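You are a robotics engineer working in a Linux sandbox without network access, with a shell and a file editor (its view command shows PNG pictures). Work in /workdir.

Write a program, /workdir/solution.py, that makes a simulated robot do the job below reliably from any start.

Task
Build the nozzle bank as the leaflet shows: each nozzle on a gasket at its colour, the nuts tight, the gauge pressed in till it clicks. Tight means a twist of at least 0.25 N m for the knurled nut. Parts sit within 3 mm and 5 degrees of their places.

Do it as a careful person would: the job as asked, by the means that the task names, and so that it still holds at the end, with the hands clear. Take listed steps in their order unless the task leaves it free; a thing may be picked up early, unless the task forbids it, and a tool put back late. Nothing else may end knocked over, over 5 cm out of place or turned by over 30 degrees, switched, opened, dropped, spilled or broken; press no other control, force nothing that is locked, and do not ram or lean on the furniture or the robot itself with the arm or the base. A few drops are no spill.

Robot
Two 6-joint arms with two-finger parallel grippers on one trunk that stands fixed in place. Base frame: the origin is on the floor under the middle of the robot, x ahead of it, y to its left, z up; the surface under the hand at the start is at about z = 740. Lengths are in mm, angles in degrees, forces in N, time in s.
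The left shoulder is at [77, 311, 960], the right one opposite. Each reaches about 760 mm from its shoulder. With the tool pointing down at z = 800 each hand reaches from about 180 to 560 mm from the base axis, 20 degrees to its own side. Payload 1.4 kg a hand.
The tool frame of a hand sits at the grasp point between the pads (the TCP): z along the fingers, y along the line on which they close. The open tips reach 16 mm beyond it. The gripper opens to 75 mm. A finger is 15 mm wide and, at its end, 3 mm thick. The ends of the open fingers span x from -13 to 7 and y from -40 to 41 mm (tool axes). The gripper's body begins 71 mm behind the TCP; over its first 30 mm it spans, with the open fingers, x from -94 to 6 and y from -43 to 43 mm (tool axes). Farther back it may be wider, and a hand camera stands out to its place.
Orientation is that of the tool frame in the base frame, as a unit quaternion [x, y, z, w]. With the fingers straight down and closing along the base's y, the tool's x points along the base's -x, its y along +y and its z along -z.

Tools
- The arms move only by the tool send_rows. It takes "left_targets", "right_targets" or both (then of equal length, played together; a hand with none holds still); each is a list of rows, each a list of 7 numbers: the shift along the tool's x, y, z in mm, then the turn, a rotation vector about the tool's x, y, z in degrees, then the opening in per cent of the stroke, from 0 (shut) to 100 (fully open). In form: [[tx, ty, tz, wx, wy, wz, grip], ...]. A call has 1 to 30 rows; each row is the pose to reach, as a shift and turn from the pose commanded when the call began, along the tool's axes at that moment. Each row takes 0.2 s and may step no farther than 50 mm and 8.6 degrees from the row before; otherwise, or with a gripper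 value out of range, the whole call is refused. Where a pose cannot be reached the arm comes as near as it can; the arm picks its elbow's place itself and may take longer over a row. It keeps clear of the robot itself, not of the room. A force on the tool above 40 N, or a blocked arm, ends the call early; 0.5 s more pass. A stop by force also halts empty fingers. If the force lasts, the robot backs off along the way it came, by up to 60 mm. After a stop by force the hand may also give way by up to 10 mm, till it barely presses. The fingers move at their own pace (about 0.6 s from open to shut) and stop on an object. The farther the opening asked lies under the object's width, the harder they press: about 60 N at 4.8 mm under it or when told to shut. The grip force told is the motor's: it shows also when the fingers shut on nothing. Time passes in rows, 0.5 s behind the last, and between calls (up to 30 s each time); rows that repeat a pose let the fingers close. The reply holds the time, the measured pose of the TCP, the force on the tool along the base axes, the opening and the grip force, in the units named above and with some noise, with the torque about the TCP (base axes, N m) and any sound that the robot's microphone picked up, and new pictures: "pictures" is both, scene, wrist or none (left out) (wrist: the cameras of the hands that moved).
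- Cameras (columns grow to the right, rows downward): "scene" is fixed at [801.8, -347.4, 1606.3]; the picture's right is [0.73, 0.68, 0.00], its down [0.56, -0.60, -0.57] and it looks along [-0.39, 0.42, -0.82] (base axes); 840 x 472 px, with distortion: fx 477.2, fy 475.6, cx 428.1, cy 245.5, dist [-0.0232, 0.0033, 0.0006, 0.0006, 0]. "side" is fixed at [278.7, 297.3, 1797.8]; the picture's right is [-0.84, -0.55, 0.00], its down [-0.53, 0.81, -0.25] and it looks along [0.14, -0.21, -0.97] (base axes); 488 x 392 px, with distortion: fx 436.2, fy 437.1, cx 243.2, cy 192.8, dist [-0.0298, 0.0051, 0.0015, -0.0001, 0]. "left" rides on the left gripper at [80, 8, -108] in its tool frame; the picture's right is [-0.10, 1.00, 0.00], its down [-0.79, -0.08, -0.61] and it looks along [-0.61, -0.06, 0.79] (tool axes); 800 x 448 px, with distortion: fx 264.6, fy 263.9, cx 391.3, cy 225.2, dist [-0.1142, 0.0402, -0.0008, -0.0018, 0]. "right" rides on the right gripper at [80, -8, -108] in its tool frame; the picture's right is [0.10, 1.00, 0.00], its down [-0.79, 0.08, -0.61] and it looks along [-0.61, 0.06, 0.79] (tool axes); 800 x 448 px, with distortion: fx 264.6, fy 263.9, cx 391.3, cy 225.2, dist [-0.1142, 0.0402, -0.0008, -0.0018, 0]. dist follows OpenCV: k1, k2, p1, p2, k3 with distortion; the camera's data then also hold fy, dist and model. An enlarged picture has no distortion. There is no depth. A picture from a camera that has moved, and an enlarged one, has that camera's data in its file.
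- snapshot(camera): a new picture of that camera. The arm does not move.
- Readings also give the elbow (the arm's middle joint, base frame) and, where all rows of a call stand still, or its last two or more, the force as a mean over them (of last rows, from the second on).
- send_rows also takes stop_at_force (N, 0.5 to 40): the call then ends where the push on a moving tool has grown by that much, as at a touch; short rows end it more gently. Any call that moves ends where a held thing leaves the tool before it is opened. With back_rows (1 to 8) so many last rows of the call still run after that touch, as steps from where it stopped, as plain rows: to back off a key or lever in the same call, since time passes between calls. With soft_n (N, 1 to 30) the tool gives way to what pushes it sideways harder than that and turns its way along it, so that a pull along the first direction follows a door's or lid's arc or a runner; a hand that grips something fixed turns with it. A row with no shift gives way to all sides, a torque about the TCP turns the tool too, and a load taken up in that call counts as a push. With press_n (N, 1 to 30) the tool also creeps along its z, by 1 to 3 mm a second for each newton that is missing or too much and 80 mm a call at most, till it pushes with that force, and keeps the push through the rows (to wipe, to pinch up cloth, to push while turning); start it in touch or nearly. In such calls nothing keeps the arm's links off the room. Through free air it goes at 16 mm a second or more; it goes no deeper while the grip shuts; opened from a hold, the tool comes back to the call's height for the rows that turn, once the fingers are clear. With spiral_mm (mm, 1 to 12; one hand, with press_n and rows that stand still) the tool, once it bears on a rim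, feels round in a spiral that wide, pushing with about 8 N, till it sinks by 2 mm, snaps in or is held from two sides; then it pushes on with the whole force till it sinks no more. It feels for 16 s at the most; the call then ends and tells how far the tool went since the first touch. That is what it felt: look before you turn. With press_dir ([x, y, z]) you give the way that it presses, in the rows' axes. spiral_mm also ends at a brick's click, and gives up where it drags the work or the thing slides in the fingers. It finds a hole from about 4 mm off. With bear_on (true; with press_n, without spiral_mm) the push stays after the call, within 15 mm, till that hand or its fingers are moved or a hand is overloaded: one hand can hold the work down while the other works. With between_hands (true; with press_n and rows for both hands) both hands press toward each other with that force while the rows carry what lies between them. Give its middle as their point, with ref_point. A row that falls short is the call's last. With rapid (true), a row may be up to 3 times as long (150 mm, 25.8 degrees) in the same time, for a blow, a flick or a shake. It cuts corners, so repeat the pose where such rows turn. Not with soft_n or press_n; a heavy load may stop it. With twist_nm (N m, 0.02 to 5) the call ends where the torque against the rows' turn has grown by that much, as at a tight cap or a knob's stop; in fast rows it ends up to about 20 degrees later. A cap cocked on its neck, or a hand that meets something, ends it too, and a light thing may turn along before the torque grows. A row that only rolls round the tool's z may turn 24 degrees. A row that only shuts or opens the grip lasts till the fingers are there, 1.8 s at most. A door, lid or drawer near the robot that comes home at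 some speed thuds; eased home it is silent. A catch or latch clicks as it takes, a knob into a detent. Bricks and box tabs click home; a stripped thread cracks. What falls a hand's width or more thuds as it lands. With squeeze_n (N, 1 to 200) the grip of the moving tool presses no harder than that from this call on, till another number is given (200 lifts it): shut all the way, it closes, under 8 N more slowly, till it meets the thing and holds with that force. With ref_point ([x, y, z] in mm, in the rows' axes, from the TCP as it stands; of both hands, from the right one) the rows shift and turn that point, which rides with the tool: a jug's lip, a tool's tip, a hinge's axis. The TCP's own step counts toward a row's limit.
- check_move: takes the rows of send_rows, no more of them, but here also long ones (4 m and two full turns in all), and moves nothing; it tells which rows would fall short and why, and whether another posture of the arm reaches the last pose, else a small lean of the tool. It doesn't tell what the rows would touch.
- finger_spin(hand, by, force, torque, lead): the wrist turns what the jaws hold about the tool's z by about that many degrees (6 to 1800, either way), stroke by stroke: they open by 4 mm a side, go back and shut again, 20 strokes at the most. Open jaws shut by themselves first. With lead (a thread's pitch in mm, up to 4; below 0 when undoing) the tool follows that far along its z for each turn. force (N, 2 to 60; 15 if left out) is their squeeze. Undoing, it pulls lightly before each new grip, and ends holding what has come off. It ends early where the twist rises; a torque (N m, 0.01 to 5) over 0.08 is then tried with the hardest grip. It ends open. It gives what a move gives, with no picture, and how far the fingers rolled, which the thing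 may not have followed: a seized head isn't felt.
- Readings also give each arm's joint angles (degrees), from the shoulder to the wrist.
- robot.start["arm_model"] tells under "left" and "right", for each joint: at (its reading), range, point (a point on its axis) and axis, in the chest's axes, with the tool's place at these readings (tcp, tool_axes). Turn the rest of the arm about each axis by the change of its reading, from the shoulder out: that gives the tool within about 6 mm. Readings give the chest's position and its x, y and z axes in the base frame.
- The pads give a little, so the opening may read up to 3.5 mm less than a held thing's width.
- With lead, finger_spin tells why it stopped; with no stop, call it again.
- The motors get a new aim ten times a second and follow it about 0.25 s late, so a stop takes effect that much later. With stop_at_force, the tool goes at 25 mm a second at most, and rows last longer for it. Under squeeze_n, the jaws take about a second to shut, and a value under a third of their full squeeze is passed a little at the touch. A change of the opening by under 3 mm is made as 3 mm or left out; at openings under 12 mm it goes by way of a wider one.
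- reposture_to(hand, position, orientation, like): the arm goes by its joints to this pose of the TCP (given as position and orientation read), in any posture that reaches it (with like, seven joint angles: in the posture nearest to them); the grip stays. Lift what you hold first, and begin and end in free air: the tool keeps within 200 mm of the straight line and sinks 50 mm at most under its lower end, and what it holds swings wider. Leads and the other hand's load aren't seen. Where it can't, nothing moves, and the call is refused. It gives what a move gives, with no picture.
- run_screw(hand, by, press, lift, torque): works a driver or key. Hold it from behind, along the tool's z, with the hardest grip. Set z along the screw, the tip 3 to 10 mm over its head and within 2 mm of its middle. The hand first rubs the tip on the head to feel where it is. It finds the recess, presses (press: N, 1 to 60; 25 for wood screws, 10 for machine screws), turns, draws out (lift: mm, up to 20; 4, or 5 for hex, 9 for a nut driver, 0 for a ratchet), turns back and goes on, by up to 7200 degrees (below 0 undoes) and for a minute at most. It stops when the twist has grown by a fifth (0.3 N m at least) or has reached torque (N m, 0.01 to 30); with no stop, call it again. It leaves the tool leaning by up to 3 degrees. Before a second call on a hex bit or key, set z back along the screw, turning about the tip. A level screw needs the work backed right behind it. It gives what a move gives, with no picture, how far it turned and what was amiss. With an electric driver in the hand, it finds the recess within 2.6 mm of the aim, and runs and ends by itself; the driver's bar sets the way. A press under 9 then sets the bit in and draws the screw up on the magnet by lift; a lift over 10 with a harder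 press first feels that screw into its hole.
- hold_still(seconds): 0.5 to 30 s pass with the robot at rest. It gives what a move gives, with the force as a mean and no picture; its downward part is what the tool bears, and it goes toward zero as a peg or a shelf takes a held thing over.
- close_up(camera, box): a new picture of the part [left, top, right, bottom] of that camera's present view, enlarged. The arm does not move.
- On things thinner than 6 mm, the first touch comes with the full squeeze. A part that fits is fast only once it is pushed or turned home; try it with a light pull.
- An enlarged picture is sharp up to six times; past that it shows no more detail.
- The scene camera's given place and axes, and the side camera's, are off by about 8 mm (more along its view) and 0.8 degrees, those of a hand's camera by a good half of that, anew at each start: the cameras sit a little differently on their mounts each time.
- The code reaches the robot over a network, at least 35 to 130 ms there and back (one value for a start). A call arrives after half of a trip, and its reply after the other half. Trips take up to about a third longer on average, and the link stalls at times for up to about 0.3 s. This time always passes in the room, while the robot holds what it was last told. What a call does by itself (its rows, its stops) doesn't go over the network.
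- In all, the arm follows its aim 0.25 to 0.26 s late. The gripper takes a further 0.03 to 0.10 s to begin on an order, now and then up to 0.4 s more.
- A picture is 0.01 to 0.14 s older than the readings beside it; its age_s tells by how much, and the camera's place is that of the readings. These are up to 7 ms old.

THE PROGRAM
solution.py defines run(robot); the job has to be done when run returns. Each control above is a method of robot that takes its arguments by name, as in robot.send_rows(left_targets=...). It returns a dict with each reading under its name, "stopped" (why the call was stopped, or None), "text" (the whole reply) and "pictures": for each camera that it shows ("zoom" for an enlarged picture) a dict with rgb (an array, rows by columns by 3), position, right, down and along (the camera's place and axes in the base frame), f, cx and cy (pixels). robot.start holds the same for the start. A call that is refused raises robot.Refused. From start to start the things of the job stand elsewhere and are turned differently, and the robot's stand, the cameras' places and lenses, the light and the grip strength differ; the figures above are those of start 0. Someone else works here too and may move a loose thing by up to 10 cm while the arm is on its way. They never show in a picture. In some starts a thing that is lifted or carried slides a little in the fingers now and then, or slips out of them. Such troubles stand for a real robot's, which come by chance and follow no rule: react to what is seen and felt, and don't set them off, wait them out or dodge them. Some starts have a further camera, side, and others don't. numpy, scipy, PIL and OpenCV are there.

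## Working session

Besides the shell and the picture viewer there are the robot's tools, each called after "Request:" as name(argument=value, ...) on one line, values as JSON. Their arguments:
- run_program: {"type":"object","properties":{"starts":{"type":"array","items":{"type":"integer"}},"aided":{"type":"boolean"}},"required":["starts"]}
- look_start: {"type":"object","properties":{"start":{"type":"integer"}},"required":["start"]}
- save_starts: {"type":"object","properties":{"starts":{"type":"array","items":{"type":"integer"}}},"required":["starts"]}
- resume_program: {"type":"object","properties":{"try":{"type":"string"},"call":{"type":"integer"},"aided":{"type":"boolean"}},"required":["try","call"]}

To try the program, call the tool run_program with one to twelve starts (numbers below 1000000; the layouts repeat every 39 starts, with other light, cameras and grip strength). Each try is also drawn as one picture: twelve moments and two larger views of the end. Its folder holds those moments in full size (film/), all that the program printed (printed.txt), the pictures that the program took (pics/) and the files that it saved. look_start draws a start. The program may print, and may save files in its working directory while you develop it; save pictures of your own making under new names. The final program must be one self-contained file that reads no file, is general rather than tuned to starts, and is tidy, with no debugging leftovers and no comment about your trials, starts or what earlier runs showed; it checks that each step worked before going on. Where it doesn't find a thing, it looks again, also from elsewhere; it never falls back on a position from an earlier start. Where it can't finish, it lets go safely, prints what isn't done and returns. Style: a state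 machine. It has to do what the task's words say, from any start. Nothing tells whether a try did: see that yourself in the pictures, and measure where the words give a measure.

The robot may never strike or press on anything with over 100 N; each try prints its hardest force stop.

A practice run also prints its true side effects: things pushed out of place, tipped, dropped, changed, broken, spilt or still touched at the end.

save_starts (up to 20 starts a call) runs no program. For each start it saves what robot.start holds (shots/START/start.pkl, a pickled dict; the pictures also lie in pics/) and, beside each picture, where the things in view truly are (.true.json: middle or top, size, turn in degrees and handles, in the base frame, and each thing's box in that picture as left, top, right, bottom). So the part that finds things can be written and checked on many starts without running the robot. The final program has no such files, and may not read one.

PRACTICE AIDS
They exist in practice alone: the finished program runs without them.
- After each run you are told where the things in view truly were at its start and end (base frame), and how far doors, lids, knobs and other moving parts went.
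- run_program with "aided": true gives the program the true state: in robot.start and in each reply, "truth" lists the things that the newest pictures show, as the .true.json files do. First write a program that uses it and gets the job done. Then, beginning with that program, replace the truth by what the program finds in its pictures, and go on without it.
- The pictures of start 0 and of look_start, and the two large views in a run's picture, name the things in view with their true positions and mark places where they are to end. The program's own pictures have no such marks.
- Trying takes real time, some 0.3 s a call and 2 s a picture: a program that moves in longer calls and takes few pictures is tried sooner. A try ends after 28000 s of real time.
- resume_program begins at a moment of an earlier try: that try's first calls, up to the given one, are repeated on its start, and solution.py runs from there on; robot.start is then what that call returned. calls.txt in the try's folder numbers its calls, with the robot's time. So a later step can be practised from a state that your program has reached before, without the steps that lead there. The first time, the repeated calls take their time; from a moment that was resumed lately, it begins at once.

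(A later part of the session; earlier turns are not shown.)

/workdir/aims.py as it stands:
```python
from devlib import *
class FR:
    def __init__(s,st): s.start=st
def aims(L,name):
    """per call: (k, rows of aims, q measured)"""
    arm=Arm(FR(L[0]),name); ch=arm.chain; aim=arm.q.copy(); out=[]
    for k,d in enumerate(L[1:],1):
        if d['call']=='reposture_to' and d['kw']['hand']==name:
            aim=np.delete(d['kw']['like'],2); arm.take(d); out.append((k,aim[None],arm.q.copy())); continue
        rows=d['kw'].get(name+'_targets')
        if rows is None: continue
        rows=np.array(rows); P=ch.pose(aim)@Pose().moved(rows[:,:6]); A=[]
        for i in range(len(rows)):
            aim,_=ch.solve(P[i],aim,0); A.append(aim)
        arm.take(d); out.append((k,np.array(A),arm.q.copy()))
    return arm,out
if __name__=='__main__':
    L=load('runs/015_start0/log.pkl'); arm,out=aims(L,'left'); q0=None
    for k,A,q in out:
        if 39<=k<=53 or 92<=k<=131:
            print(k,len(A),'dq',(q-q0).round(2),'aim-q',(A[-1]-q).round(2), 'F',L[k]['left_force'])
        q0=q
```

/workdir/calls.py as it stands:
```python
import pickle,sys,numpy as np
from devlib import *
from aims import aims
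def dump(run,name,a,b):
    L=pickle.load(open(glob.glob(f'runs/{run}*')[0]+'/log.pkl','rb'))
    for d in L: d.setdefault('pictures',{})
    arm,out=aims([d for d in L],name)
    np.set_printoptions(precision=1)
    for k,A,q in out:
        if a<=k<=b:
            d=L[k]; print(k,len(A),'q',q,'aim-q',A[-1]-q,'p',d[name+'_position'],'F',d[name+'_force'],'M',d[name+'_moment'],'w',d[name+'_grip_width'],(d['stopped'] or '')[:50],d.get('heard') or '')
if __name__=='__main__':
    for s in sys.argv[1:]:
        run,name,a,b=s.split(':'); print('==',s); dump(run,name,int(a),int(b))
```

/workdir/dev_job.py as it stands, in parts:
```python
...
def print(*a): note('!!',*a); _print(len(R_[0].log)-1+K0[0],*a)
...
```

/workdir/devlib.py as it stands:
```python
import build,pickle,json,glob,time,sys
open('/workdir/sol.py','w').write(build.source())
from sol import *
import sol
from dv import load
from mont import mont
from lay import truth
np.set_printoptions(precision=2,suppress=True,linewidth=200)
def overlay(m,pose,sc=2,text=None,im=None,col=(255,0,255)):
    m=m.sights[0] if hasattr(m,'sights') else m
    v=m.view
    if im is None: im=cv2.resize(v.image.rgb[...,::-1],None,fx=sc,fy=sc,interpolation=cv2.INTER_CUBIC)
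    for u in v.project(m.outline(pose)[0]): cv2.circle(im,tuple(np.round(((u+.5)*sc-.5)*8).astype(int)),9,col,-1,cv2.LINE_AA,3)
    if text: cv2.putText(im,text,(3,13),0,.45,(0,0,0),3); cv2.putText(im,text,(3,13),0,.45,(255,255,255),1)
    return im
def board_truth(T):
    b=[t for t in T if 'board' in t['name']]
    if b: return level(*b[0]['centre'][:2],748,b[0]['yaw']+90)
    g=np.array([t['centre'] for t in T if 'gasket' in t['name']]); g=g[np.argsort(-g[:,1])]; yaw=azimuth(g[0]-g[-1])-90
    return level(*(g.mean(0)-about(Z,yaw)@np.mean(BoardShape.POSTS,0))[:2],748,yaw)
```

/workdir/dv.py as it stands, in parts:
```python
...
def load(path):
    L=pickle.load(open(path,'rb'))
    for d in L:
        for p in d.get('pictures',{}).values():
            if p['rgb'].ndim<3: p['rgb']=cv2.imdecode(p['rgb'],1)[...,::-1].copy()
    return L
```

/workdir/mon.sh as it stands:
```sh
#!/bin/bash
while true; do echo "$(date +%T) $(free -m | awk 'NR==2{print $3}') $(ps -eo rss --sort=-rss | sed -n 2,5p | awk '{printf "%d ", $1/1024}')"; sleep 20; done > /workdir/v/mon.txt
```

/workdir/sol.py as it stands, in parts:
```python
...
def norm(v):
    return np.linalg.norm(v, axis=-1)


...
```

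Request:
run_program(starts=[0,1,2,4,11,13,17,20], aided=true)

```text
start 0: the program ran to its end; ended at 1375 s after 656 calls; force stops 0; side effects: none; picture: runs/021_start0/film.png
truly, at the start (base frame, mm): manifold block middle [567.0, 34.0, 778.0], turned -104.0 degrees; white gasket middle [450.0, 223.0, 759.0], turned -90.0 degrees; yellow nozzle middle [507.0, 263.0, 769.0], turned 171.0 degrees; white gasket middle [450.0, 161.0, 759.0], turned -90.0 degrees; blue nozzle middle [351.0, 421.0, 761.0], turned 52.0 degrees; white gasket middle [450.0, 2.0, 759.0], turned -90.0 degrees; green nozzle middle [291.0, 188.0, 761.0], turned 130.0 degrees; white gasket middle [450.0, -60.0, 759.0], turned -90.0 degrees; red nozzle middle [513.0, 393.0, 769.0], turned 28.0 degrees; knurled nut middle [414.0, -191.0, 758.0], turned 2.0 degrees; knurled nut middle [423.0, -276.0, 758.0], turned 81.0 degrees; knurled nut middle [522.0, -197.0, 758.0], turned -90.0 degrees; knurled nut middle [597.0, -271.0, 758.0], turned 143.0 degrees; vacuum gauge middle [353.0, -153.0, 759.0], turned -28.0 degrees; nozzle bank board middle [568.0, 55.0, 754.0], turned -90.0 degrees
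truly, at the end (base frame, mm): manifold block middle [289.0, -59.0, 770.0], turned -107.0 degrees; white gasket middle [320.0, 30.0, 792.0], turned -102.0 degrees; yellow nozzle middle [319.0, 30.0, 815.0], turned 155.0 degrees; white gasket middle [299.0, -37.0, 792.0], turned -106.0 degrees; blue nozzle middle [299.0, -37.0, 815.0], turned 38.0 degrees; white gasket middle [259.0, -171.0, 792.0], turned -103.0 degrees; green nozzle middle [279.0, -104.0, 815.0], turned 114.0 degrees; white gasket middle [279.0, -104.0, 792.0], turned -95.0 degrees; red nozzle middle [260.0, -171.0, 815.0], turned 7.0 degrees; knurled nut middle [319.0, 30.0, 792.0], turned -25.0 degrees; knurled nut middle [259.0, -171.0, 792.0], turned 48.0 degrees; knurled nut middle [299.0, -37.0, 792.0], turned -68.0 degrees; knurled nut middle [279.0, -104.0, 792.0], turned 111.0 degrees; vacuum gauge middle [336.0, 84.0, 797.0], turned -49.0 degrees; gas meter middle [240.0, -735.0, 940.0], turned 180.0 degrees; dust cap middle [305.0, -750.0, 1075.0], turned -180.0 degrees
151 Setback: the gasket does not go on
656 The nozzle bank is built.

start 1: the program ran to its end; ended at 1911 s after 875 calls; force stops 0; side effects: none; picture: runs/021_start1/film.png
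truly, at the start (base frame, mm): manifold block middle [534.0, 116.0, 778.0], turned -88.0 degrees; white gasket middle [400.0, 123.0, 759.0], turned -90.0 degrees; yellow nozzle middle [460.0, 190.0, 769.0], turned -90.0 degrees; white gasket middle [400.0, 61.0, 759.0], turned -90.0 degrees; blue nozzle middle [229.0, 227.0, 761.0], turned -150.0 degrees; white gasket middle [400.0, -98.0, 759.0], turned -90.0 degrees; green nozzle middle [337.0, 198.0, 752.0], turned -90.0 degrees; white gasket middle [400.0, -160.0, 759.0], turned -90.0 degrees; red nozzle middle [442.0, 350.0, 752.0], turned 29.0 degrees; knurled nut middle [359.0, -283.0, 756.0], turned -104.0 degrees; knurled nut middle [440.0, -417.0, 756.0], turned -147.0 degrees; knurled nut middle [484.0, -275.0, 758.0], turned -32.0 degrees; knurled nut middle [558.0, -373.0, 758.0], turned -49.0 degrees; vacuum gauge middle [403.0, -225.0, 773.0], turned -90.0 degrees; nozzle bank board middle [518.0, -45.0, 754.0], turned -90.0 degrees; gas meter middle [190.0, -835.0, 940.0], turned 180.0 degrees
truly, at the end (base frame, mm): manifold block middle [304.0, -44.0, 770.0], turned -90.0 degrees; white gasket middle [308.0, 49.0, 792.0], turned -89.0 degrees; yellow nozzle middle [309.0, 49.0, 815.0], turned -96.0 degrees; white gasket middle [308.0, -21.0, 792.0], turned -90.0 degrees; blue nozzle middle [309.0, -21.0, 815.0], turned -138.0 degrees; white gasket middle [309.0, -91.0, 792.0], turned -96.0 degrees; green nozzle middle [308.0, -91.0, 815.0], turned 1.0 degrees; white gasket middle [307.0, -161.0, 792.0], turned -91.0 degrees; red nozzle middle [308.0, -161.0, 815.0], turned 57.0 degrees; knurled nut middle [308.0, -21.0, 792.0], turned -124.0 degrees; knurled nut middle [308.0, -161.0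, 792.0], turned 122.0 degrees; knurled nut middle [309.0, 49.0, 792.0], turned -47.0 degrees; knurled nut middle [308.0, -91.0, 792.0], turned -148.0 degrees; vacuum gauge middle [403.0, -225.0, 773.0], turned -90.0 degrees; gas meter middle [190.0, -835.0, 940.0], turned 180.0 degrees; dust cap middle [255.0, -850.0, 1075.0], turned -180.0 degrees
315 Setback: the fingers do not get round the nut
491 Setback: the nut has not come tight
607 Setback: the nut has not come tight
764 Setback: the gasket does not sit on its place
824 Setback: the nut does not come up
871 Setback: the block is not in the fingers
875 Not done: put on the gasket at the red port; put on the red nozzle at the red port; put on the nut at the red port; tighten the nut at the red port; press in the gauge at the gauge port

start 2: the program ran to its end; ended at 2029 s after 971 calls; force stops 0; side effects: none; picture: runs/021_start2/film.png
truly, at the start (base frame, mm): manifold block middle [613.0, -89.0, 778.0], turned 84.0 degrees; white gasket middle [450.0, 173.0, 759.0], turned -90.0 degrees; yellow nozzle middle [510.0, 240.0, 769.0], turned -90.0 degrees; white gasket middle [450.0, 111.0, 759.0], turned -90.0 degrees; blue nozzle middle [424.0, 332.0, 769.0], turned -4.0 degrees; white gasket middle [450.0, -48.0, 759.0], turned -90.0 degrees; green nozzle middle [316.0, 289.0, 761.0], turned 53.0 degrees; white gasket middle [450.0, -110.0, 759.0], turned -90.0 degrees; red nozzle middle [508.0, 336.0, 769.0], turned -113.0 degrees; knurled nut middle [308.0, -244.0, 750.0], turned 20.0 degrees; knurled nut middle [439.0, -361.0, 757.0], turned -96.0 degrees; knurled nut middle [522.0, -247.0, 758.0], turned -90.0 degrees; knurled nut middle [555.0, -353.0, 758.0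], turned 150.0 degrees; vacuum gauge middle [359.0, -154.0, 759.0], turned -60.0 degrees; nozzle bank board middle [568.0, 5.0, 754.0], turned -90.0 degrees
truly, at the end (base frame, mm): manifold block middle [318.0, 64.0, 770.0], turned 74.0 degrees; white gasket middle [347.0, 177.0, 792.0], turned -107.0 degrees; yellow nozzle middle [289.0, -24.0, 815.0], turned -108.0 degrees; white gasket middle [327.0, 110.0, 792.0], turned -111.0 degrees; blue nozzle middle [308.0, 43.0, 815.0], turned -22.0 degrees; white gasket middle [308.0, 42.0, 792.0], turned -104.0 degrees; green nozzle middle [328.0, 110.0, 815.0], turned 37.0 degrees; white gasket middle [289.0, -24.0, 792.0], turned -100.0 degrees; red nozzle middle [347.0, 177.0, 815.0], turned -137.0 degrees; knurled nut middle [347.0, 177.0, 792.0], turned 87.0 degrees; knurled nut middle [288.0, -24.0, 792.0], turned -127.0 degrees; knurled nut middle [308.0, 43.0, 792.0], turned -119.0 degrees; knurled nut middle [328.0, 110.0, 792.0], turned 44.0 degrees; vacuum gauge middle [272.0, -79.0, 797.0], turned -72.0 degrees; gas meter middle [240.0, -785.0, 940.0], turned 180.0 degrees; dust cap middle [305.0, -800.0, 1075.0], turned -180.0 degrees
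269 Setback: the nut is not where it was
322 Setback: a part has left the red port
494 Setback: the nut has not come tight
780 Setback: the gauge does not come up
847 Setback: the gauge does not come up
904 Setback: the right arm does not reach that far
906 Setback: the right arm does not reach that far
967 Setback: the gauge does not come up
971 Not done: press in the gauge at the gauge port

start 4: the program ran to its end; ended at 2086 s after 940 calls; force stops 0; side effects: none; picture: runs/021_start4/film.png
truly, at the start (base frame, mm): manifold block middle [661.0, 78.0, 778.0], turned -84.0 degrees; white gasket middle [500.0, 223.0, 759.0], turned -90.0 degrees; yellow nozzle middle [560.0, 290.0, 769.0], turned -90.0 degrees; white gasket middle [500.0, 161.0, 759.0], turned -90.0 degrees; blue nozzle middle [272.0, 220.0, 761.0], turned -73.0 degrees; white gasket middle [500.0, 2.0, 759.0], turned -90.0 degrees; green nozzle middle [498.0, 290.0, 769.0], turned -90.0 degrees; white gasket middle [500.0, -60.0, 759.0], turned -90.0 degrees; red nozzle middle [551.0, 448.0, 752.0], turned 17.0 degrees; knurled nut middle [502.0, -217.0, 758.0], turned -176.0 degrees; knurled nut middle [315.0, -237.0, 750.0], turned 74.0 degrees; knurled nut middle [593.0, -168.0, 758.0], turned -149.0 degrees; knurled nut middle [589.0, -257.0, 758.0], turned -170.0 degrees; vacuum gauge middle [438.0, -118.0, 759.0], turned 79.0 degrees; nozzle bank board middle [618.0, 55.0, 754.0], turned -90.0 degrees
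truly, at the end (base frame, mm): manifold block middle [346.0, 8.0, 770.0], turned -97.0 degrees; white gasket middle [361.0, 100.0, 792.0], turned -133.0 degrees; yellow nozzle middle [361.0, 100.0, 815.0], turned -76.0 degrees; white gasket middle [353.0, 31.0, 792.0], turned -146.0 degrees; blue nozzle middle [353.0, 31.0, 815.0], turned -56.0 degrees; white gasket middle [345.0, -39.0, 792.0], turned -25.0 degrees; green nozzle middle [345.0, -39.0, 815.0], turned -119.0 degrees; white gasket middle [337.0, -109.0, 792.0], turned -23.0 degrees; red nozzle middle [337.0, -108.0, 815.0], turned 153.0 degrees; knurled nut middle [361.0, 100.0, 792.0], turned 126.0 degrees; knurled nut middle [345.0, -39.0, 792.0], turned 51.0 degrees; knurled nut middle [353.0, 31.0, 792.0], turned 167.0 degrees; knurled nut middle [337.0, -109.0, 792.0], turned 164.0 degrees; vacuum gauge middle [441.0, -119.0, 760.0], turned 109.0 degrees; gas meter middle [290.0, -735.0, 940.0], turned 180.0 degrees; dust cap middle [225.0, -750.0, 1075.0], turned -180.0 degrees
169 Setback: the gasket does not sit on its place
278 Setback: the left arm was stopped: stopped in row 4 (left hand): the held thing left the tool; the commanded pose is now the measured one
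371 Setback: the nut is not where it was
769 Setback: the gauge is not in the fingers
826 Setback: the gauge is not where it was
880 Setback: the gauge is not where it was
937 Setback: no gauge has been found
940 Not done: press in the gauge at the gauge port

start 11: the program ran to its end; ended at 232 s after 108 calls; force stops 0; side effects: none; picture: runs/021_start11/film.png
truly, at the start (base frame, mm): manifold block middle [669.0, 107.0, 778.0], turned -81.0 degrees; white gasket middle [500.0, 273.0, 759.0], turned -90.0 degrees; yellow nozzle middle [561.0, 305.0, 769.0], turned 67.0 degrees; white gasket middle [500.0, 211.0, 759.0], turned -90.0 degrees; blue nozzle middle [488.0, 457.0, 769.0], turned 159.0 degrees; white gasket middle [500.0, 52.0, 759.0], turned -90.0 degrees; green nozzle middle [328.0, 283.0, 761.0], turned -84.0 degrees; white gasket middle [500.0, -10.0, 759.0], turned -90.0 degrees; red nozzle middle [560.0, 410.0, 769.0], turned -90.0 degrees; knurled nut middle [315.0, -31.0, 750.0], turned 65.0 degrees; knurled nut middle [387.0, -227.0, 750.0], turned 138.0 degrees; knurled nut middle [605.0, -130.0, 758.0], turned -73.0 degrees; knurled nut middle [594.0, -223.0, 758.0], turned 77.0 degrees; vacuum gauge middle [503.0, -75.0, 773.0], turned -90.0 degrees; gas meter middle [290.0, -685.0, 940.0], turned 180.0 degrees; dust cap middle [355.0, -700.0, 1075.0], turned -180.0 degrees
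truly, at the end (base frame, mm): manifold block middle [578.0, 169.0, 778.0], turned -86.0 degrees; white gasket middle [500.0, 273.0, 759.0], turned -90.0 degrees; yellow nozzle middle [419.0, 345.0, 761.0], turned 136.0 degrees; white gasket middle [500.0, 211.0, 759.0], turned -90.0 degrees; blue nozzle middle [488.0, 457.0, 769.0], turned 159.0 degrees; white gasket middle [500.0, 52.0, 759.0], turned -90.0 degrees; green nozzle middle [328.0, 283.0, 761.0], turned -84.0 degrees; white gasket middle [500.0, -10.0, 759.0], turned -90.0 degrees; red nozzle middle [560.0, 410.0, 769.0], turned -90.0 degrees; knurled nut middle [315.0, -31.0, 750.0], turned 65.0 degrees; knurled nut middle [387.0, -227.0, 750.0], turned 138.0 degrees; knurled nut middle [605.0, -130.0, 758.0], turned -72.0 degrees; knurled nut middle [594.0, -223.0, 758.0], turned 77.0 degrees; vacuum gauge middle [503.0, -75.0, 773.0], turned -90.0 degrees; nozzle bank board middle [618.0, 105.0, 754.0], turned -90.0 degrees; gas meter middle [290.0, -685.0, 940.0], turned 180.0 degrees
82 Setback: the left arm was stopped: stopped in row 16 (left hand): the arm was blocked; the commanded pose is now the measured one
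95 Setback: the left arm was stopped: stopped in row 15 (left hand): the held thing left the tool; the commanded pose is now the measured one
98 Setback: there is no free way for the left arm
100 Setback: there is no free way for the left arm
102 Setback: there is no free way for the left arm
104 Setback: there is no free way for the left arm
106 Setback: there is no free way for the left arm
108 Setback: there is no free way for the left arm
108 Not done: put on the gasket at the yellow port; put on the gasket at the blue port; put on the gasket at the green port; put on the gasket at the red port; put on the yellow nozzle at the yellow port; put on the blue nozzle at the blue port; put on the green nozzle at the green port; put on the red nozzle at the red port; put on the nut at the yellow port; put on the nut at the blue port; put on the nut at the green port; put on the nut at the red port; tighten the nut at the yellow port; tighten the nut at the blue port; tighten the nut at the green port; tighten the nut at the red port; press in the gauge at the gauge port

start 13: the program ran to its end; ended at 1181 s after 575 calls; force stops 0; side effects: none; picture: runs/021_start13/film.png
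truly, at the start (base frame, mm): manifold block middle [493.0, 96.0, 778.0], turned -90.0 degrees; white gasket middle [400.0, 273.0, 759.0], turned -90.0 degrees; yellow nozzle middle [442.0, 362.0, 769.0], turned 23.0 degrees; white gasket middle [400.0, 211.0, 759.0], turned -90.0 degrees; blue nozzle middle [214.0, 402.0, 761.0], turned -167.0 degrees; white gasket middle [400.0, 52.0, 759.0], turned -90.0 degrees; green nozzle middle [374.0, 341.0, 769.0], turned -179.0 degrees; white gasket middle [400.0, -10.0, 759.0], turned -90.0 degrees; red nozzle middle [422.0, 499.0, 752.0], turned 0.0 degrees; knurled nut middle [400.0, -147.0, 758.0], turned -90.0 degrees; knurled nut middle [211.0, -131.0, 750.0], turned -98.0 degrees; knurled nut middle [519.0, -132.0, 758.0], turned 114.0 degrees; knurled nut middle [472.0, -219.0, 758.0], turned -90.0 degrees; vacuum gauge middle [303.0, -114.0, 759.0], turned -121.0 degrees; nozzle bank board middle [518.0, 105.0, 754.0], turned -90.0 degrees
truly, at the end (base frame, mm): manifold block middle [301.0, 129.0, 770.0], turned -91.0 degrees; white gasket middle [307.0, 222.0, 792.0], turned -92.0 degrees; yellow nozzle middle [307.0, 222.0, 815.0], turned 19.0 degrees; white gasket middle [306.0, 152.0, 792.0], turned -90.0 degrees; blue nozzle middle [306.0, 152.0, 815.0], turned 146.0 degrees; green nozzle middle [305.0, 82.0, 815.0], turned 176.0 degrees; red nozzle middle [304.0, 12.0, 815.0], turned -129.0 degrees; knurled nut middle [305.0, 82.0, 798.0], turned -99.0 degrees; knurled nut middle [306.0, 152.0, 792.0], turned -123.0 degrees; knurled nut middle [307.0, 222.0, 792.0], turned 136.0 degrees; knurled nut middle [303.0, 12.0, 798.0], turned -92.0 degrees; vacuum gauge middle [303.0, -114.0, 759.0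], turned -121.0 degrees; gas meter middle [190.0, -685.0, 940.0], turned 180.0 degrees; dust cap middle [255.0, -700.0, 1075.0], turned -180.0 degrees
425 Setback: the left arm was stopped: out of reach
455 Setback: the left arm was stopped: stopped in row 9 (left hand): the held thing left the tool; the commanded pose is now the measured one
505 Setback: the left arm was stopped: out of reach
572 Setback: the left arm was stopped: out of reach
575 Not done: tighten the nut at the blue port; tighten the nut at the green port; tighten the nut at the red port; press in the gauge at the gauge port

start 17: the program ran to its end; ended at 1821 s after 838 calls; force stops 0; side effects: none; picture: runs/021_start17/film.png
truly, at the start (base frame, mm): manifold block middle [651.0, 3.0, 778.0], turned -88.0 degrees; white gasket middle [502.0, 219.0, 759.0], turned -91.0 degrees; yellow nozzle middle [563.0, 286.0, 769.0], turned -91.0 degrees; white gasket middle [502.0, 157.0, 759.0], turned -91.0 degrees; blue nozzle middle [446.0, 346.0, 752.0], turned 113.0 degrees; white gasket middle [500.0, -2.0, 759.0], turned -91.0 degrees; green nozzle middle [375.0, 204.0, 761.0], turned -105.0 degrees; white gasket middle [499.0, -64.0, 759.0], turned -91.0 degrees; red nozzle middle [549.0, 346.0, 769.0], turned -24.0 degrees; knurled nut middle [459.0, -210.0, 757.0], turned -176.0 degrees; knurled nut middle [490.0, -297.0, 758.0], turned -92.0 degrees; knurled nut middle [631.0, -231.0, 758.0], turned -165.0 degrees; knurled nut middle [625.0, -314.0, 758.0], turned -106.0 degrees; vacuum gauge middle [524.0, -188.0, 767.0], turned -119.0 degrees; dust cap middle [225.0, -750.0, 1075.0], turned -180.0 degrees; gas meter middle [290.0, -735.0, 940.0],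 turned 180.0 degrees
truly, at the end (base frame, mm): manifold block middle [307.0, -33.0, 770.0], turned -90.0 degrees; white gasket middle [311.0, 61.0, 792.0], turned -71.0 degrees; yellow nozzle middle [310.0, 61.0, 815.0], turned -49.0 degrees; white gasket middle [311.0, -9.0, 792.0], turned -115.0 degrees; blue nozzle middle [311.0, -9.0, 815.0], turned 61.0 degrees; green nozzle middle [311.0, -79.0, 815.0], turned -102.0 degrees; white gasket middle [311.0, -79.0, 792.0], turned -27.0 degrees; red nozzle middle [312.0, -149.0, 815.0], turned 115.0 degrees; knurled nut middle [311.0, 61.0, 792.0], turned 170.0 degrees; knurled nut middle [311.0, -79.0, 792.0], turned -110.0 degrees; knurled nut middle [311.0, -9.0, 792.0], turned 179.0 degrees; knurled nut middle [311.0, -149.0, 792.0], turned -66.0 degrees; vacuum gauge middle [310.0, 118.0, 797.0], turned -119.0 degrees; gas meter middle [290.0, -735.0, 940.0], turned 180.0 degrees; dust cap middle [225.0, -750.0, 1075.0], turned -180.0 degrees; dust cap middle [355.0, -750.0, 1075.0], turned -180.0 degrees
224 Setback: the gasket does not go on
328 Setback: the gasket does not go on
838 The nozzle bank is built.

start 20: the program ran to its end; ended at 1745 s after 795 calls; force stops 0; side effects: none; picture: runs/021_start20/film.png
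truly, at the start (base frame, mm): manifold block middle [687.0, 23.0, 778.0], turned 88.0 degrees; white gasket middle [504.0, 225.0, 759.0], turned -90.0 degrees; yellow nozzle middle [559.0, 251.0, 769.0], turned 155.0 degrees; white gasket middle [504.0, 163.0, 759.0], turned -90.0 degrees; blue nozzle middle [433.0, 339.0, 752.0], turned 81.0 degrees; white gasket middle [504.0, 4.0, 759.0], turned -90.0 degrees; green nozzle middle [379.0, 230.0, 761.0], turned 155.0 degrees; white gasket middle [504.0, -58.0, 759.0], turned -90.0 degrees; red nozzle middle [564.0, 362.0, 769.0], turned -90.0 degrees; knurled nut middle [475.0, -205.0, 758.0], turned 48.0 degrees; knurled nut middle [517.0, -311.0, 756.0], turned -36.0 degrees; knurled nut middle [624.0, -186.0, 758.0], turned -91.0 degrees; knurled nut middle [658.0, -284.0, 758.0], turned 174.0 degrees; vacuum gauge middle [443.0, -117.0, 759.0], turned -17.0 degrees; gas meter middle [290.0, -735.0, 940.0], turned 180.0 degrees; dust cap middle [225.0, -750.0, 1075.0], turned -180.0 degrees
truly, at the end (base frame, mm): manifold block middle [310.0, -5.0, 770.0], turned 89.0 degrees; white gasket middle [308.0, 111.0, 792.0], turned -93.0 degrees; yellow nozzle middle [304.0, -99.0, 815.0], turned -12.0 degrees; white gasket middle [306.0, 41.0, 792.0], turned -110.0 degrees; blue nozzle middle [305.0, -29.0, 815.0], turned 110.0 degrees; white gasket middle [305.0, -29.0, 792.0], turned -161.0 degrees; green nozzle middle [307.0, 42.0, 815.0], turned 155.0 degrees; white gasket middle [304.0, -98.0, 792.0], turned -20.0 degrees; red nozzle middle [308.0, 111.0, 815.0], turned -140.0 degrees; knurled nut middle [308.0, 111.0, 792.0], turned -1.0 degrees; knurled nut middle [304.0, -99.0, 792.0], turned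 34.0 degrees; knurled nut middle [305.0, -29.0, 792.0], turned 160.0 degrees; knurled nut middle [307.0, 41.0, 792.0], turned 130.0 degrees; vacuum gauge middle [303.0, -156.0, 797.0], turned 15.0 degrees; gas meter middle [290.0, -735.0, 940.0], turned 180.0 degrees; dust cap middle [225.0, -750.0, 1075.0], turned -180.0 degrees
51 Setback: the block is not where it was
360 Setback: the right arm does not reach that far
368 Setback: the nut is not where it was
795 The nozzle bank is built.
```

```bash
cd /workdir; pkill -f mon.sh; sort -k2 -n v/mon.txt | tail -2; cat > n.sh <<'E'
#!/bin/bash
# n.sh RUN a b : notes between calls
awk -v a=$2 -v b=$3 '$1>=a && $1<=b' runs/$1*/notes.txt | grep -v "${4:-settle}" | cut -c1-150
E
chmod +x n.sh; echo == 13; ./n.sh 021_start13 375 575 'settle\|fit \|shut'; python3 - <<'E'
import pickle
L=pickle.load(open('runs/021_start13/log.pkl','rb'))
for k in (425,505,572):
    print(k,len(L[k]['kw']['left_targets']),[l for l in L[k]['text'].split('\n') if 'reach' in l or 'allow' in l][:2])
E
python3 calls.py 021_start13:left:419:425 021_start13:left:450:455 021_start13:left:502:505 021_start13:left:569:572| cut -c1-220
```

```text
Mem:            3984        2958        1053          13         192        1026
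Mem:            3984        3899          84          13          66          84
== 13
379   stroke 24 [210.0, 0.09] [-1.9  1.4 -4.1]
388   stroke 24 [210.0, 0.06] [-3.3  2.7 -3.3]
397   stroke 24 [210.0, 0.1] [-2.   1.2 -3.7]
406   stroke 24 [210.0, 0.11] [-1.   1.  -3.5]
415   stroke 24 [210.0, 0.06] [-0.6  0.6 -1.3]
421   stroke 24 [67.5, 0.49] [-1.5  1.6 -3. ]
425 !! Setback: the left arm was stopped: out of reach
425 RECOVER nut
427 TIGHTEN nut
432   round left nut 10 [-0.5  0.3 -1.4]
435   stroke 24 [20.0, 0.33] [-0.4  0.8 -2.1]
439   stroke 35 [20.0, 0.38] [-1.1  1.5 -1.2]
443   stroke 35 [20.0, 0.38] [-1.1 -0.  -1.2]
447   stroke 35 [20.0, 0.3] [-1.5  1.2 -2.6]
451   stroke 35 [20.0, 0.29] [-0.6  0.5 -0.9]
455 !! Setback: the left arm was stopped: stopped in row 9 (left hand): the held thing left the tool; the commanded pose is now the measured one
455 RECOVER nut
458 TIGHTEN nut
464   round left nut 10 [-0.4 -0.5  0.3]
468   stroke 24 [67.5, 0.33] [ 0.2  2.  -3.5]
473   stroke 35 [67.5, 0.49] [ 2.8  2.2 -2.3]
478   stroke 35 [67.5, 0.37] [ 1.   1.3 -1.4]
483   stroke 35 [67.5, 0.29] [ 0.8  1.7 -2.9]
488   stroke 35 [67.5, 0.28] [ 1.3  0.8 -1.3]
492   stroke 35 [20.0, 0.28] [-1.1  0.8 -1.7]
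497   stroke 35 [67.5, 0.29] [ 1.8  1.2 -0.4]
501   stroke 35 [20.0, 0.28] [-1.1  1.2 -2.2]
505 !! Setback: the left arm was stopped: out of reach
505 RECOVER nut
507 SURVEY 
542   missing [] [9, 9]
542 INSPECT nut
546   sits nut yellow True True
546   sits yellow nozzle yellow True False
549   sits nut blue True False
549   sits blue nozzle blue True False
552   sits nut green True False
552   sits green nozzle green True False
555   sits nut red True False
555   sits red nozzle red True False
555 TIGHTEN nut
559   round left nut 10 [-0.2 -0.1 -0.2]
564   stroke 24 [115.0, 0.29] [-0.4  1.5 -3.8]
568   stroke 35 [20.0, 0.32] [-3.3  2.1 -2.6]
572 !! Setback: the left arm was stopped: out of reach
572 RECOVER nut
574 FINISH nut
575 !! Not done: tighten the nut at the blue port; tighten the nut at the green port; tighten the nut at the red port; press in the gauge at the gauge
425 3 ["left hand out of reach, approached as far as the arm can: row 1 (row 1: the arm can't take that pose from this posture; short by 0.0 mm and 3.0 degrees)", "left joints allow a turn about the tool's z of: [210.0, -30.0]"]
505 3 ["left hand out of reach, approached as far as the arm can: row 1 (row 1: the arm can't take that pose from this posture; short by 0.0 mm and 3.0 degrees)", "left joints allow a turn about the tool's z of: [210.0, -30.0]"]
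572 3 ["left hand out of reach, approached as far as the arm can: row 1 (row 1: the arm can't take that pose from this posture; short by 0.0 mm and 3.0 degrees)", "left joints allow a turn about the tool's z of: [210.0, -30.0]"]
== 021_start13:left:419:425
419 5 q [ 29.   14.9 129.1  32.1  99.   81.1] aim-q [ 0.2  1.  -0.1 -0.2 -0.3 -0.8] p [305.6, 144.6, 807.3] F [-0.3, 0.4, 2.9] M [0.05, -0.08, 0.12] w 40.8  
420 9 q [ 30.1  15.5 128.6  25.9  94.8  37. ] aim-q [ 0.5  1.1 -0.2 -0.3 -0.5 -3.2] p [304.9, 143.6, 806.9] F [-1.3, 0.9, 2.5] M [0.3, 0.1, 0.49] w 40.2  
421 3 q [ 30.4  15.8 128.6  25.9  94.8  34.9] aim-q [ 0.2  0.8 -0.1 -0.3 -0.6 -1. ] p [303.1, 144.4, 805.3] F [-1.2, 1.7, 1.0] M [0.01, -0.02, 0.08] w 53.2  
422 15 q [ 28.9  14.5 129.5  35.   99.  100.7] aim-q [ 0.3  0.7  0.2 -0.1  0.   0.4] p [307.0, 144.8, 807.9] F [-0.3, -0.4, 1.6] M [0.07, 0.01, -0.03] w 53.2  
423 3 q [ 29.   15.  129.5  35.   99.1 100.8] aim-q [ 0.2  0.3  0.2 -0.  -0.   0.2] p [305.8, 144.9, 805.7] F [-0.7, 1.9, 0.8] M [-0.05, 0.08, 0.01] w 40.4  
424 5 q [ 28.9  15.4 129.1  32.2  98.7  83.3] aim-q [ 0.3  0.8  0.  -0.6 -0.  -3.1] p [305.2, 144.1, 805.1] F [-4.9, 1.3, 2.1] M [-0.12, -0.31, 0.54] w 40.0  
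425 3 q [ 28.8  15.3 129.1  32.3  98.7  83.3] aim-q [ 0.4  0.9  0.1 -0.8 -0.  -3.1] p [305.7, 144.7, 805.7] F [0.7, -0.1, -0.6] M [0.0, 0.01, 0.05] w 54.0  
== 021_start13:left:450:455
450 5 q [ 29.   15.  129.1  32.4  99.1  82.6] aim-q [ 0.3  1.  -0.3 -0.3 -0.4 -2.2] p [305.7, 144.8, 806.8] F [-3.4, 2.0, 2.0] M [-0.05, -0.09, 0.29] w 40.0  
451 3 q [ 29.   14.9 129.1  32.4  99.2  82.7] aim-q [ 0.3  1.1 -0.3 -0.4 -0.5 -2.3] p [306.0, 145.1, 807.2] F [1.1, 0.4, -0.3] M [-0.01, -0.02, 0.04] w 54.0  
452 7 q [ 28.9  14.7 129.1  35.6  99.1 100.8] aim-q [ 0.1  0.6  0.4 -0.5  0.1  0.4] p [307.2, 145.0, 808.5] F [0.0, 0.8, 2.5] M [0.04, 0.06, -0.03] w 54.0  
453 3 q [ 29.   14.6 129.3  35.6  99.1 101.2] aim-q [ 0.   0.7  0.2 -0.5  0.1  0. ] p [305.8, 145.2, 807.8] F [-0.9, 0.6, 2.2] M [0.02, 0.08, 0.03] w 40.2  
454 5 q [ 28.8  14.7 129.3  32.1  98.9  82.3] aim-q [ 0.3  1.1 -0.3 -0.2 -0.2 -1.8] p [305.8, 145.0, 807.5] F [-1.2, 1.2, 3.0] M [0.05, 0.06, 0.25] w 40.0  
455 9 q [ 29.9  15.7 127.9  21.8  97.8  33.8] aim-q [ 0.7  0.8  0.6  3.8 -3.5  0.3] p [328.9, 143.5, 809.5] F [1.1, 3.1, -0.3] M [0.1, -0.04, -0.01] w 7.8 stopped in row 9 (left hand): the held thing left  
== 021_start13:left:502:505
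502 7 q [ 28.9  14.7 129.   35.7  99.2 100.9] aim-q [ 0.1  0.6  0.5 -0.5 -0.1  0.1] p [307.5, 145.1, 808.5] F [0.0, 0.4, 3.0] M [0.03, 0.05, -0.03] w 53.2  
503 3 q [ 28.9  14.8 129.2  35.5  99.2 100.9] aim-q [ 0.1  0.6  0.2 -0.3 -0.1  0.1] p [306.3, 145.7, 807.4] F [-0.7, 0.5, 2.3] M [-0.13, -0.19, -0.02] w 40.0  
504 5 q [ 28.8  15.  129.   32.4  99.3  82.8] aim-q [ 0.3  1.  -0.2 -0.4 -0.5 -2.5] p [306.8, 145.9, 806.9] F [-4.1, 2.3, 3.5] M [0.07, 0.02, 0.36] w 40.4  
505 3 q [ 28.8  14.9 129.   32.5  99.4  82.9] aim-q [ 0.3  1.1 -0.2 -0.5 -0.6 -2.6] p [307.1, 146.3, 807.4] F [0.5, -0.2, 0.3] M [0.0, -0.03, 0.03] w 53.4  
== 021_start13:left:569:572
569 8 q [ 28.7  14.9 129.   35.2  99.2 100.5] aim-q [ 0.1  0.7  0.1 -0.1 -0.   0.4] p [309.1, 145.5, 807.8] F [0.3, 0.0, 2.8] M [0.0, 0.04, -0.01] w 53.4  
570 3 q [ 28.7  15.3 129.   35.5  99.1 100.7] aim-q [ 0.1  0.3  0.1 -0.4  0.   0.2] p [306.8, 146.3, 805.8] F [-0.1, -0.3, 1.9] M [0.06, 0.2, -0.06] w 40.0  
571 5 q [ 28.7  15.4 128.9  32.3  99.3  82.9] aim-q [ 0.3  1.  -0.2 -0.3 -0.4 -2.9] p [307.1, 146.5, 805.4] F [-3.0, 2.1, 3.2] M [0.05, 0.13, 0.37] w 40.4  
572 3 q [ 28.6  15.3 128.9  32.4  99.4  83. ] aim-q [ 0.4  1.1 -0.2 -0.4 -0.5 -3.1] p [307.4, 146.9, 806.0] F [0.4, 0.4, 0.6] M [-0.01, -0.01, 0.05] w 53.4  
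```

```bash
cd /workdir && cat > t26.py <<'E'
import pickle,sys,numpy as np,glob
def run(r,name,a,b):
    L=pickle.load(open(glob.glob(f'runs/{r}*')[0]+'/log.pkl','rb')); last=None; lq=None
    for k in range(a,b+1):
        d=L[k]
        if not d.get('truth') or name+'_position' not in d: continue
        p=np.array(d[name+'_position']); n=min((t for t in d['truth'] if 'nut' in t['name']),key=lambda t:np.linalg.norm(np.array(t['centre'])[:2]-p[:2]))
        blk=[t for t in d['truth'] if 'block' in t['name']]
        q=d[name+'_joint angles']; q=q[-1]+0*q[0]
        dy=0 if last is None else (n['yaw']-last+180)%360-180
        if d[name+'_grip_width']<45 or abs(dy)>0.5: print(k,'roll',q,'d',None if lq is None else round(q-lq,1),'nut d',round(dy,1),n['centre'],'M',d[name+'_moment'][2],'w',d[name+'_grip_width'],'f',d[name+'_finger_force'],blk and blk[0]['yaw'],d.get('heard') or '')
        last=n['yaw']; lq=q
for s in sys.argv[1:]:
    r,name,a,b=s.split(':'); print('==',s); run(r,name,int(a),int(b))
E
python3 t26.py 021_start13:left:408:505 | cut -c1-150; python3 - <<'E'
import pickle
L=pickle.load(open('/workdir/runs/021_start13/log.pkl','rb'))
print([t for t in L[424]['truth'] if 'nut' in t['name']][0])
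E
```

```text
== 021_start13:left:408:505
409 roll 100.8 d 0.0 nut d 0.0 [305.0, 152.0, 794.0] M -0.02 w 40.4 f 22.9 -91.0 
410 roll 80.9 d -19.9 nut d -19.0 [305.0, 152.0, 794.0] M 0.05 w 40.4 f 22.8 -91.0 
411 roll 34.7 d -46.2 nut d -47.0 [305.0, 152.0, 793.0] M 0.04 w 40.4 f 22.8 -91.0 
412 roll -10.2 d -44.9 nut d -47.0 [305.0, 152.0, 793.0] M 0.06 w 40.4 f 22.0 -91.0 
413 roll -55.2 d -45.0 nut d -47.0 [305.0, 152.0, 793.0] M 0.11 w 40.4 f 21.9 -91.0 
414 roll -103.0 d -47.8 nut d -47.0 [305.0, 152.0, 793.0] M 0.06 w 40.4 f 22.3 -91.0 
415 roll -103.8 d -0.8 nut d -1.0 [305.0, 152.0, 793.0] M 0.04 w 53.4 f 0.0 -91.0 
418 roll 100.9 d 0.0 nut d 1.0 [305.0, 152.0, 793.0] M -0.04 w 40.8 f 22.3 -91.0 
419 roll 81.1 d -19.8 nut d -20.0 [305.0, 152.0, 793.0] M 0.12 w 40.8 f 23.0 -91.0 
420 roll 37.0 d -44.1 nut d -30.0 [305.0, 152.0, 792.0] M 0.49 w 40.2 f 24.1 -91.0 
423 roll 100.8 d 0.1 nut d 0.0 [305.0, 152.0, 792.0] M 0.01 w 40.4 f 33.0 -91.0 
424 roll 83.3 d -17.5 nut d -1.0 [305.0, 152.0, 792.0] M 0.54 w 40.0 f 31.2 -91.0 
433 roll 100.8 d -0.4 nut d 0.0 [305.0, 152.0, 792.0] M 0.02 w 40.4 f 22.5 -91.0 
434 roll 82.8 d -18.0 nut d 0.0 [305.0, 152.0, 792.0] M 0.33 w 40.0 f 19.5 -91.0 
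437 roll 101.1 d 0.4 nut d 0.0 [305.0, 152.0, 792.0] M -0.01 w 40.2 f 33.3 -91.0 
438 roll 83.0 d -18.1 nut d -1.0 [305.0, 152.0, 792.0] M 0.38 w 40.0 f 31.0 -91.0 
441 roll 100.8 d -0.1 nut d 0.0 [305.0, 152.0, 792.0] M -0.03 w 40.2 f 33.4 -91.0 
442 roll 82.8 d -18.0 nut d 0.0 [305.0, 152.0, 792.0] M 0.38 w 40.0 f 31.7 -91.0 
445 roll 101.2 d 0.1 nut d 0.0 [305.0, 152.0, 792.0] M -0.02 w 40.2 f 33.0 -91.0 
446 roll 82.7 d -18.5 nut d 0.0 [305.0, 152.0, 792.0] M 0.3 w 40.0 f 31.4 -91.0 
449 roll 101.0 d 0.2 nut d 0.0 [305.0, 152.0, 792.0] M 0.0 w 40.2 f 32.8 -91.0 
450 roll 82.6 d -18.4 nut d 0.0 [305.0, 152.0, 792.0] M 0.29 w 40.0 f 31.9 -91.0 
453 roll 101.1 d 0.3 nut d 0.0 [305.0, 152.0, 792.0] M 0.03 w 40.2 f 32.9 -91.0 
454 roll 82.3 d -18.8 nut d -1.0 [305.0, 152.0, 792.0] M 0.25 w 40.0 f 31.3 -91.0 
455 roll 33.8 d -48.5 nut d 0.0 [305.0, 152.0, 792.0] M -0.01 w 7.8 f 0.5 -91.0 
456 roll 33.8 d 0.0 nut d 0.0 [305.0, 152.0, 792.0] M 0.05 w 20.8 f 0.0 -91.0 
457 roll 33.8 d 0.0 nut d 0.0 [305.0, 152.0, 792.0] M 0.0 w 20.8 f 0.1 -91.0 
458 roll 33.8 d 0.0 nut d 0.0 [305.0, 152.0, 792.0] M 0.02 w 20.8 f 0.1 -91.0 
465 roll 101.0 d 0.0 nut d 0.0 [305.0, 152.0, 792.0] M 0.02 w 40.2 f 22.4 -91.0 
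466 roll 82.0 d -19.0 nut d 0.0 [305.0, 152.0, 792.0] M 0.14 w 40.0 f 21.3 -91.0 
467 roll 36.6 d -45.4 nut d -1.0 [306.0, 152.0, 792.0] M 0.33 w 40.0 f 20.4 -91.0 
470 roll 100.7 d 0.2 nut d 0.0 [306.0, 152.0, 792.0] M 0.0 w 40.2 f 33.4 -91.0 
471 roll 81.9 d -18.8 nut d 0.0 [306.0, 152.0, 792.0] M 0.24 w 40.0 f 32.4 -91.0 
472 roll 36.4 d -45.5 nut d 0.0 [306.0, 152.0, 792.0] M 0.49 w 40.0 f 32.1 -91.0 
473 roll 34.0 d -2.4 nut d -1.0 [306.0, 152.0, 792.0] M 0.1 w 54.0 f 0.0 -91.0 
475 roll 101.0 d 0.2 nut d 0.0 [306.0, 152.0, 792.0] M 0.02 w 40.0 f 32.8 -91.0 
476 roll 81.9 d -19.1 nut d 0.0 [306.0, 152.0, 792.0] M 0.22 w 40.0 f 33.2 -91.0 
477 roll 36.1 d -45.8 nut d 0.0 [306.0, 152.0, 792.0] M 0.37 w 40.0 f 32.2 -91.0 
480 roll 101.1 d 0.4 nut d 0.0 [306.0, 152.0, 792.0] M 0.01 w 40.0 f 32.7 -91.0 
481 roll 82.0 d -19.1 nut d 0.0 [306.0, 152.0, 792.0] M 0.18 w 40.0 f 33.5 -91.0 
482 roll 36.1 d -45.9 nut d -1.0 [306.0, 152.0, 792.0] M 0.29 w 40.0 f 32.9 -91.0 
485 roll 101.0 d 0.0 nut d 0.0 [306.0, 152.0, 792.0] M 0.0 w 40.0 f 33.5 -91.0 
486 roll 82.0 d -19.0 nut d 0.0 [306.0, 152.0, 792.0] M 0.19 w 40.2 f 29.1 -91.0 
487 roll 35.7 d -46.3 nut d 0.0 [306.0, 152.0, 792.0] M 0.28 w 40.0 f 32.7 -91.0 
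490 roll 101.0 d -0.2 nut d 0.0 [306.0, 152.0, 792.0] M 0.01 w 40.0 f 33.7 -91.0 
491 roll 82.2 d -18.8 nut d 0.0 [306.0, 152.0, 792.0] M 0.28 w 40.2 f 29.7 -91.0 
494 roll 100.7 d 0.0 nut d 0.0 [306.0, 152.0, 792.0] M -0.02 w 40.0 f 33.4 -91.0 
495 roll 82.3 d -18.4 nut d -1.0 [306.0, 152.0, 792.0] M 0.27 w 40.2 f 30.4 -91.0 
496 roll 35.6 d -46.7 nut d 0.0 [306.0, 152.0, 792.0] M 0.29 w 40.0 f 29.1 -91.0 
499 roll 100.8 d 0.2 nut d 0.0 [306.0, 152.0, 792.0] M 0.01 w 40.0 f 35.5 -91.0 
500 roll 82.5 d -18.3 nut d 0.0 [306.0, 152.0, 792.0] M 0.28 w 40.2 f 32.6 -91.0 
503 roll 100.9 d 0.0 nut d 0.0 [306.0, 152.0, 792.0] M -0.02 w 40.0 f 33.6 -91.0 
504 roll 82.8 d -18.1 nut d 0.0 [306.0, 152.0, 792.0] M 0.36 w 40.4 f 31.1 -91.0 
{'name': 'knurled nut', 'centre': [305.0, 82.0, 798.0], 'size': [41.0, 41.0, 21.0], 'yaw': -99.0, 'tilt': 0, 'foot_top_z': [788.0, 809.0]}
```

```bash
cd /workdir && for s in 0 1 2 4 13 17 20; do echo "== $s"; grep 'TIGHTEN\|stroke\|not come' runs/021_start$s/notes.txt | awk '/TIGHTEN/{printf "\n%s: ",$1;next} /stroke/{gsub(/[\[\],]/,""); printf "%s/%d/%s ",$3,$4,$5; next} {printf "!!"}'; echo; done
```

```text
== 0

362: 24/210/0.09 24/210/0.13 24/210/0.07 24/210/0.11 24/210/0.13 24/162/0.28 35/20/0.5 
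426: 24/210/0.12 24/210/0.13 24/210/0.1 24/210/0.12 24/210/0.07 24/67/0.47 35/20/0.54 
486: 24/210/0.09 24/210/0.08 24/210/0.08 24/210/0.14 24/210/0.08 24/67/0.32 35/20/0.57 
549: 24/200/0.09 24/200/0.07 24/200/0.14 24/200/0.06 24/200/0.13 24/110/0.44 35/20/0.66 
== 1

408: 24/210/0.01 24/210/0.1 24/210/0.08 24/210/0.1 24/210/0.09 24/67/0.28 35/162/0.29 35/20/0.37 35/20/0.35 35/20/0.34 35/20/0.31 !!
493: 24/20/0.31 35/20/0.3 35/20/0.35 35/20/0.38 35/20/0.39 35/20/0.39 35/20/0.41 
527: 24/210/0.08 24/210/0.11 24/210/0.11 24/210/0.04 24/210/0.05 24/162/0.36 35/20/0.29 35/20/0.35 35/20/0.36 35/20/0.39 35/20/0.37 !!
609: 24/20/0.32 35/20/0.38 35/20/0.37 35/20/0.41 
632: 24/210/0.09 24/210/0.05 24/210/0.09 24/210/0.15 24/210/0.08 24/67/0.29 35/20/0.39 35/20/0.44 
701: 24/160/0.13 24/160/0.05 24/160/0.12 24/160/0.08 24/160/0.03 24/160/0.05 24/160/0.32 35/20/0.53 !!
== 2

410: 24/210/0.04 24/210/0.08 24/210/0.09 24/210/0.09 24/210/0.09 24/67/0.39 35/20/0.35 35/67/0.31 35/67/0.3 35/115/0.4 35/115/0.33 !!
496: 24/115/0.35 35/20/0.29 35/20/0.3 35/20/0.34 35/20/0.32 35/20/0.3 35/20/0.35 35/20/0.34 35/20/0.37 35/20/0.43 
544: 24/210/0.09 24/210/0.08 24/210/0.11 24/210/0.13 24/210/0.09 24/67/0.35 35/20/0.59 
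605: 24/210/0.11 24/210/0.03 24/210/0.03 24/210/0.08 24/210/0.06 24/67/0.28 35/20/0.53 
665: 24/210/0.13 24/210/0.06 24/210/0.07 24/210/0.1 24/210/0.1 24/210/0.22 24/20/0.32 35/20/0.43 !!!!!!
== 4

513: 24/210/0.11 24/210/0.11 24/210/0.09 24/210/0.07 24/210/0.09 24/67/0.32 35/20/0.51 
575: 24/210/0.11 24/210/0.07 24/210/0.08 24/210/0.11 24/210/0.07 24/67/0.45 35/20/0.59 
635: 24/210/0.09 24/210/0.14 24/210/0.09 24/210/0.13 24/210/0.15 24/67/0.34 35/20/0.58 
697: 24/210/0.12 24/210/0.08 24/210/0.11 24/210/0.11 24/210/0.09 24/67/0.34 35/20/0.57 
== 13

307: 24/220/0.1 24/220/0.07 24/220/0.09 24/220/0.08 24/220/0.31 35/20/0.58 
368: 24/210/0.09 24/210/0.06 24/210/0.1 24/210/0.11 24/210/0.06 24/67/0.49 
427: 24/20/0.33 35/20/0.38 35/20/0.38 35/20/0.3 35/20/0.29 
458: 24/67/0.33 35/67/0.49 35/67/0.37 35/67/0.29 35/67/0.28 35/20/0.28 35/67/0.29 35/20/0.28 
555: 24/115/0.29 35/20/0.32 
== 17

538: 24/210/0.07 24/210/0.1 24/210/0.05 24/210/0.1 24/210/0.14 24/67/0.39 35/20/0.59 
601: 24/210/0.07 24/210/0.11 24/210/0.08 24/210/0.14 24/210/0.09 24/162/0.36 35/20/0.4 35/20/0.43 
667: 24/210/0.07 24/210/0.11 24/210/0.03 24/210/0.1 24/210/0.14 24/67/0.46 35/20/0.51 
728: 24/170/0.09 24/170/0.1 24/170/0.11 24/170/0.13 24/170/0.07 24/170/0.06 24/132/0.46 35/20/0.5 
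== 20

496: 24/210/0.11 24/210/0.1 24/210/0.1 24/210/0.07 24/210/0.14 24/67/0.38 35/20/0.59 
557: 24/210/0.07 24/210/0.08 24/210/0.09 24/210/0.09 24/210/0.13 24/115/0.32 35/20/0.57 
618: 24/210/0.08 24/210/0.06 24/210/0.09 24/210/0.09 24/210/0.07 24/67/0.35 35/115/0.32 35/20/0.36 35/20/0.37 35/20/0.41 
692: 24/210/0.09 24/210/0.05 24/210/0.07 24/210/0.07 24/210/0.05 24/210/0.35 35/20/0.46 
```

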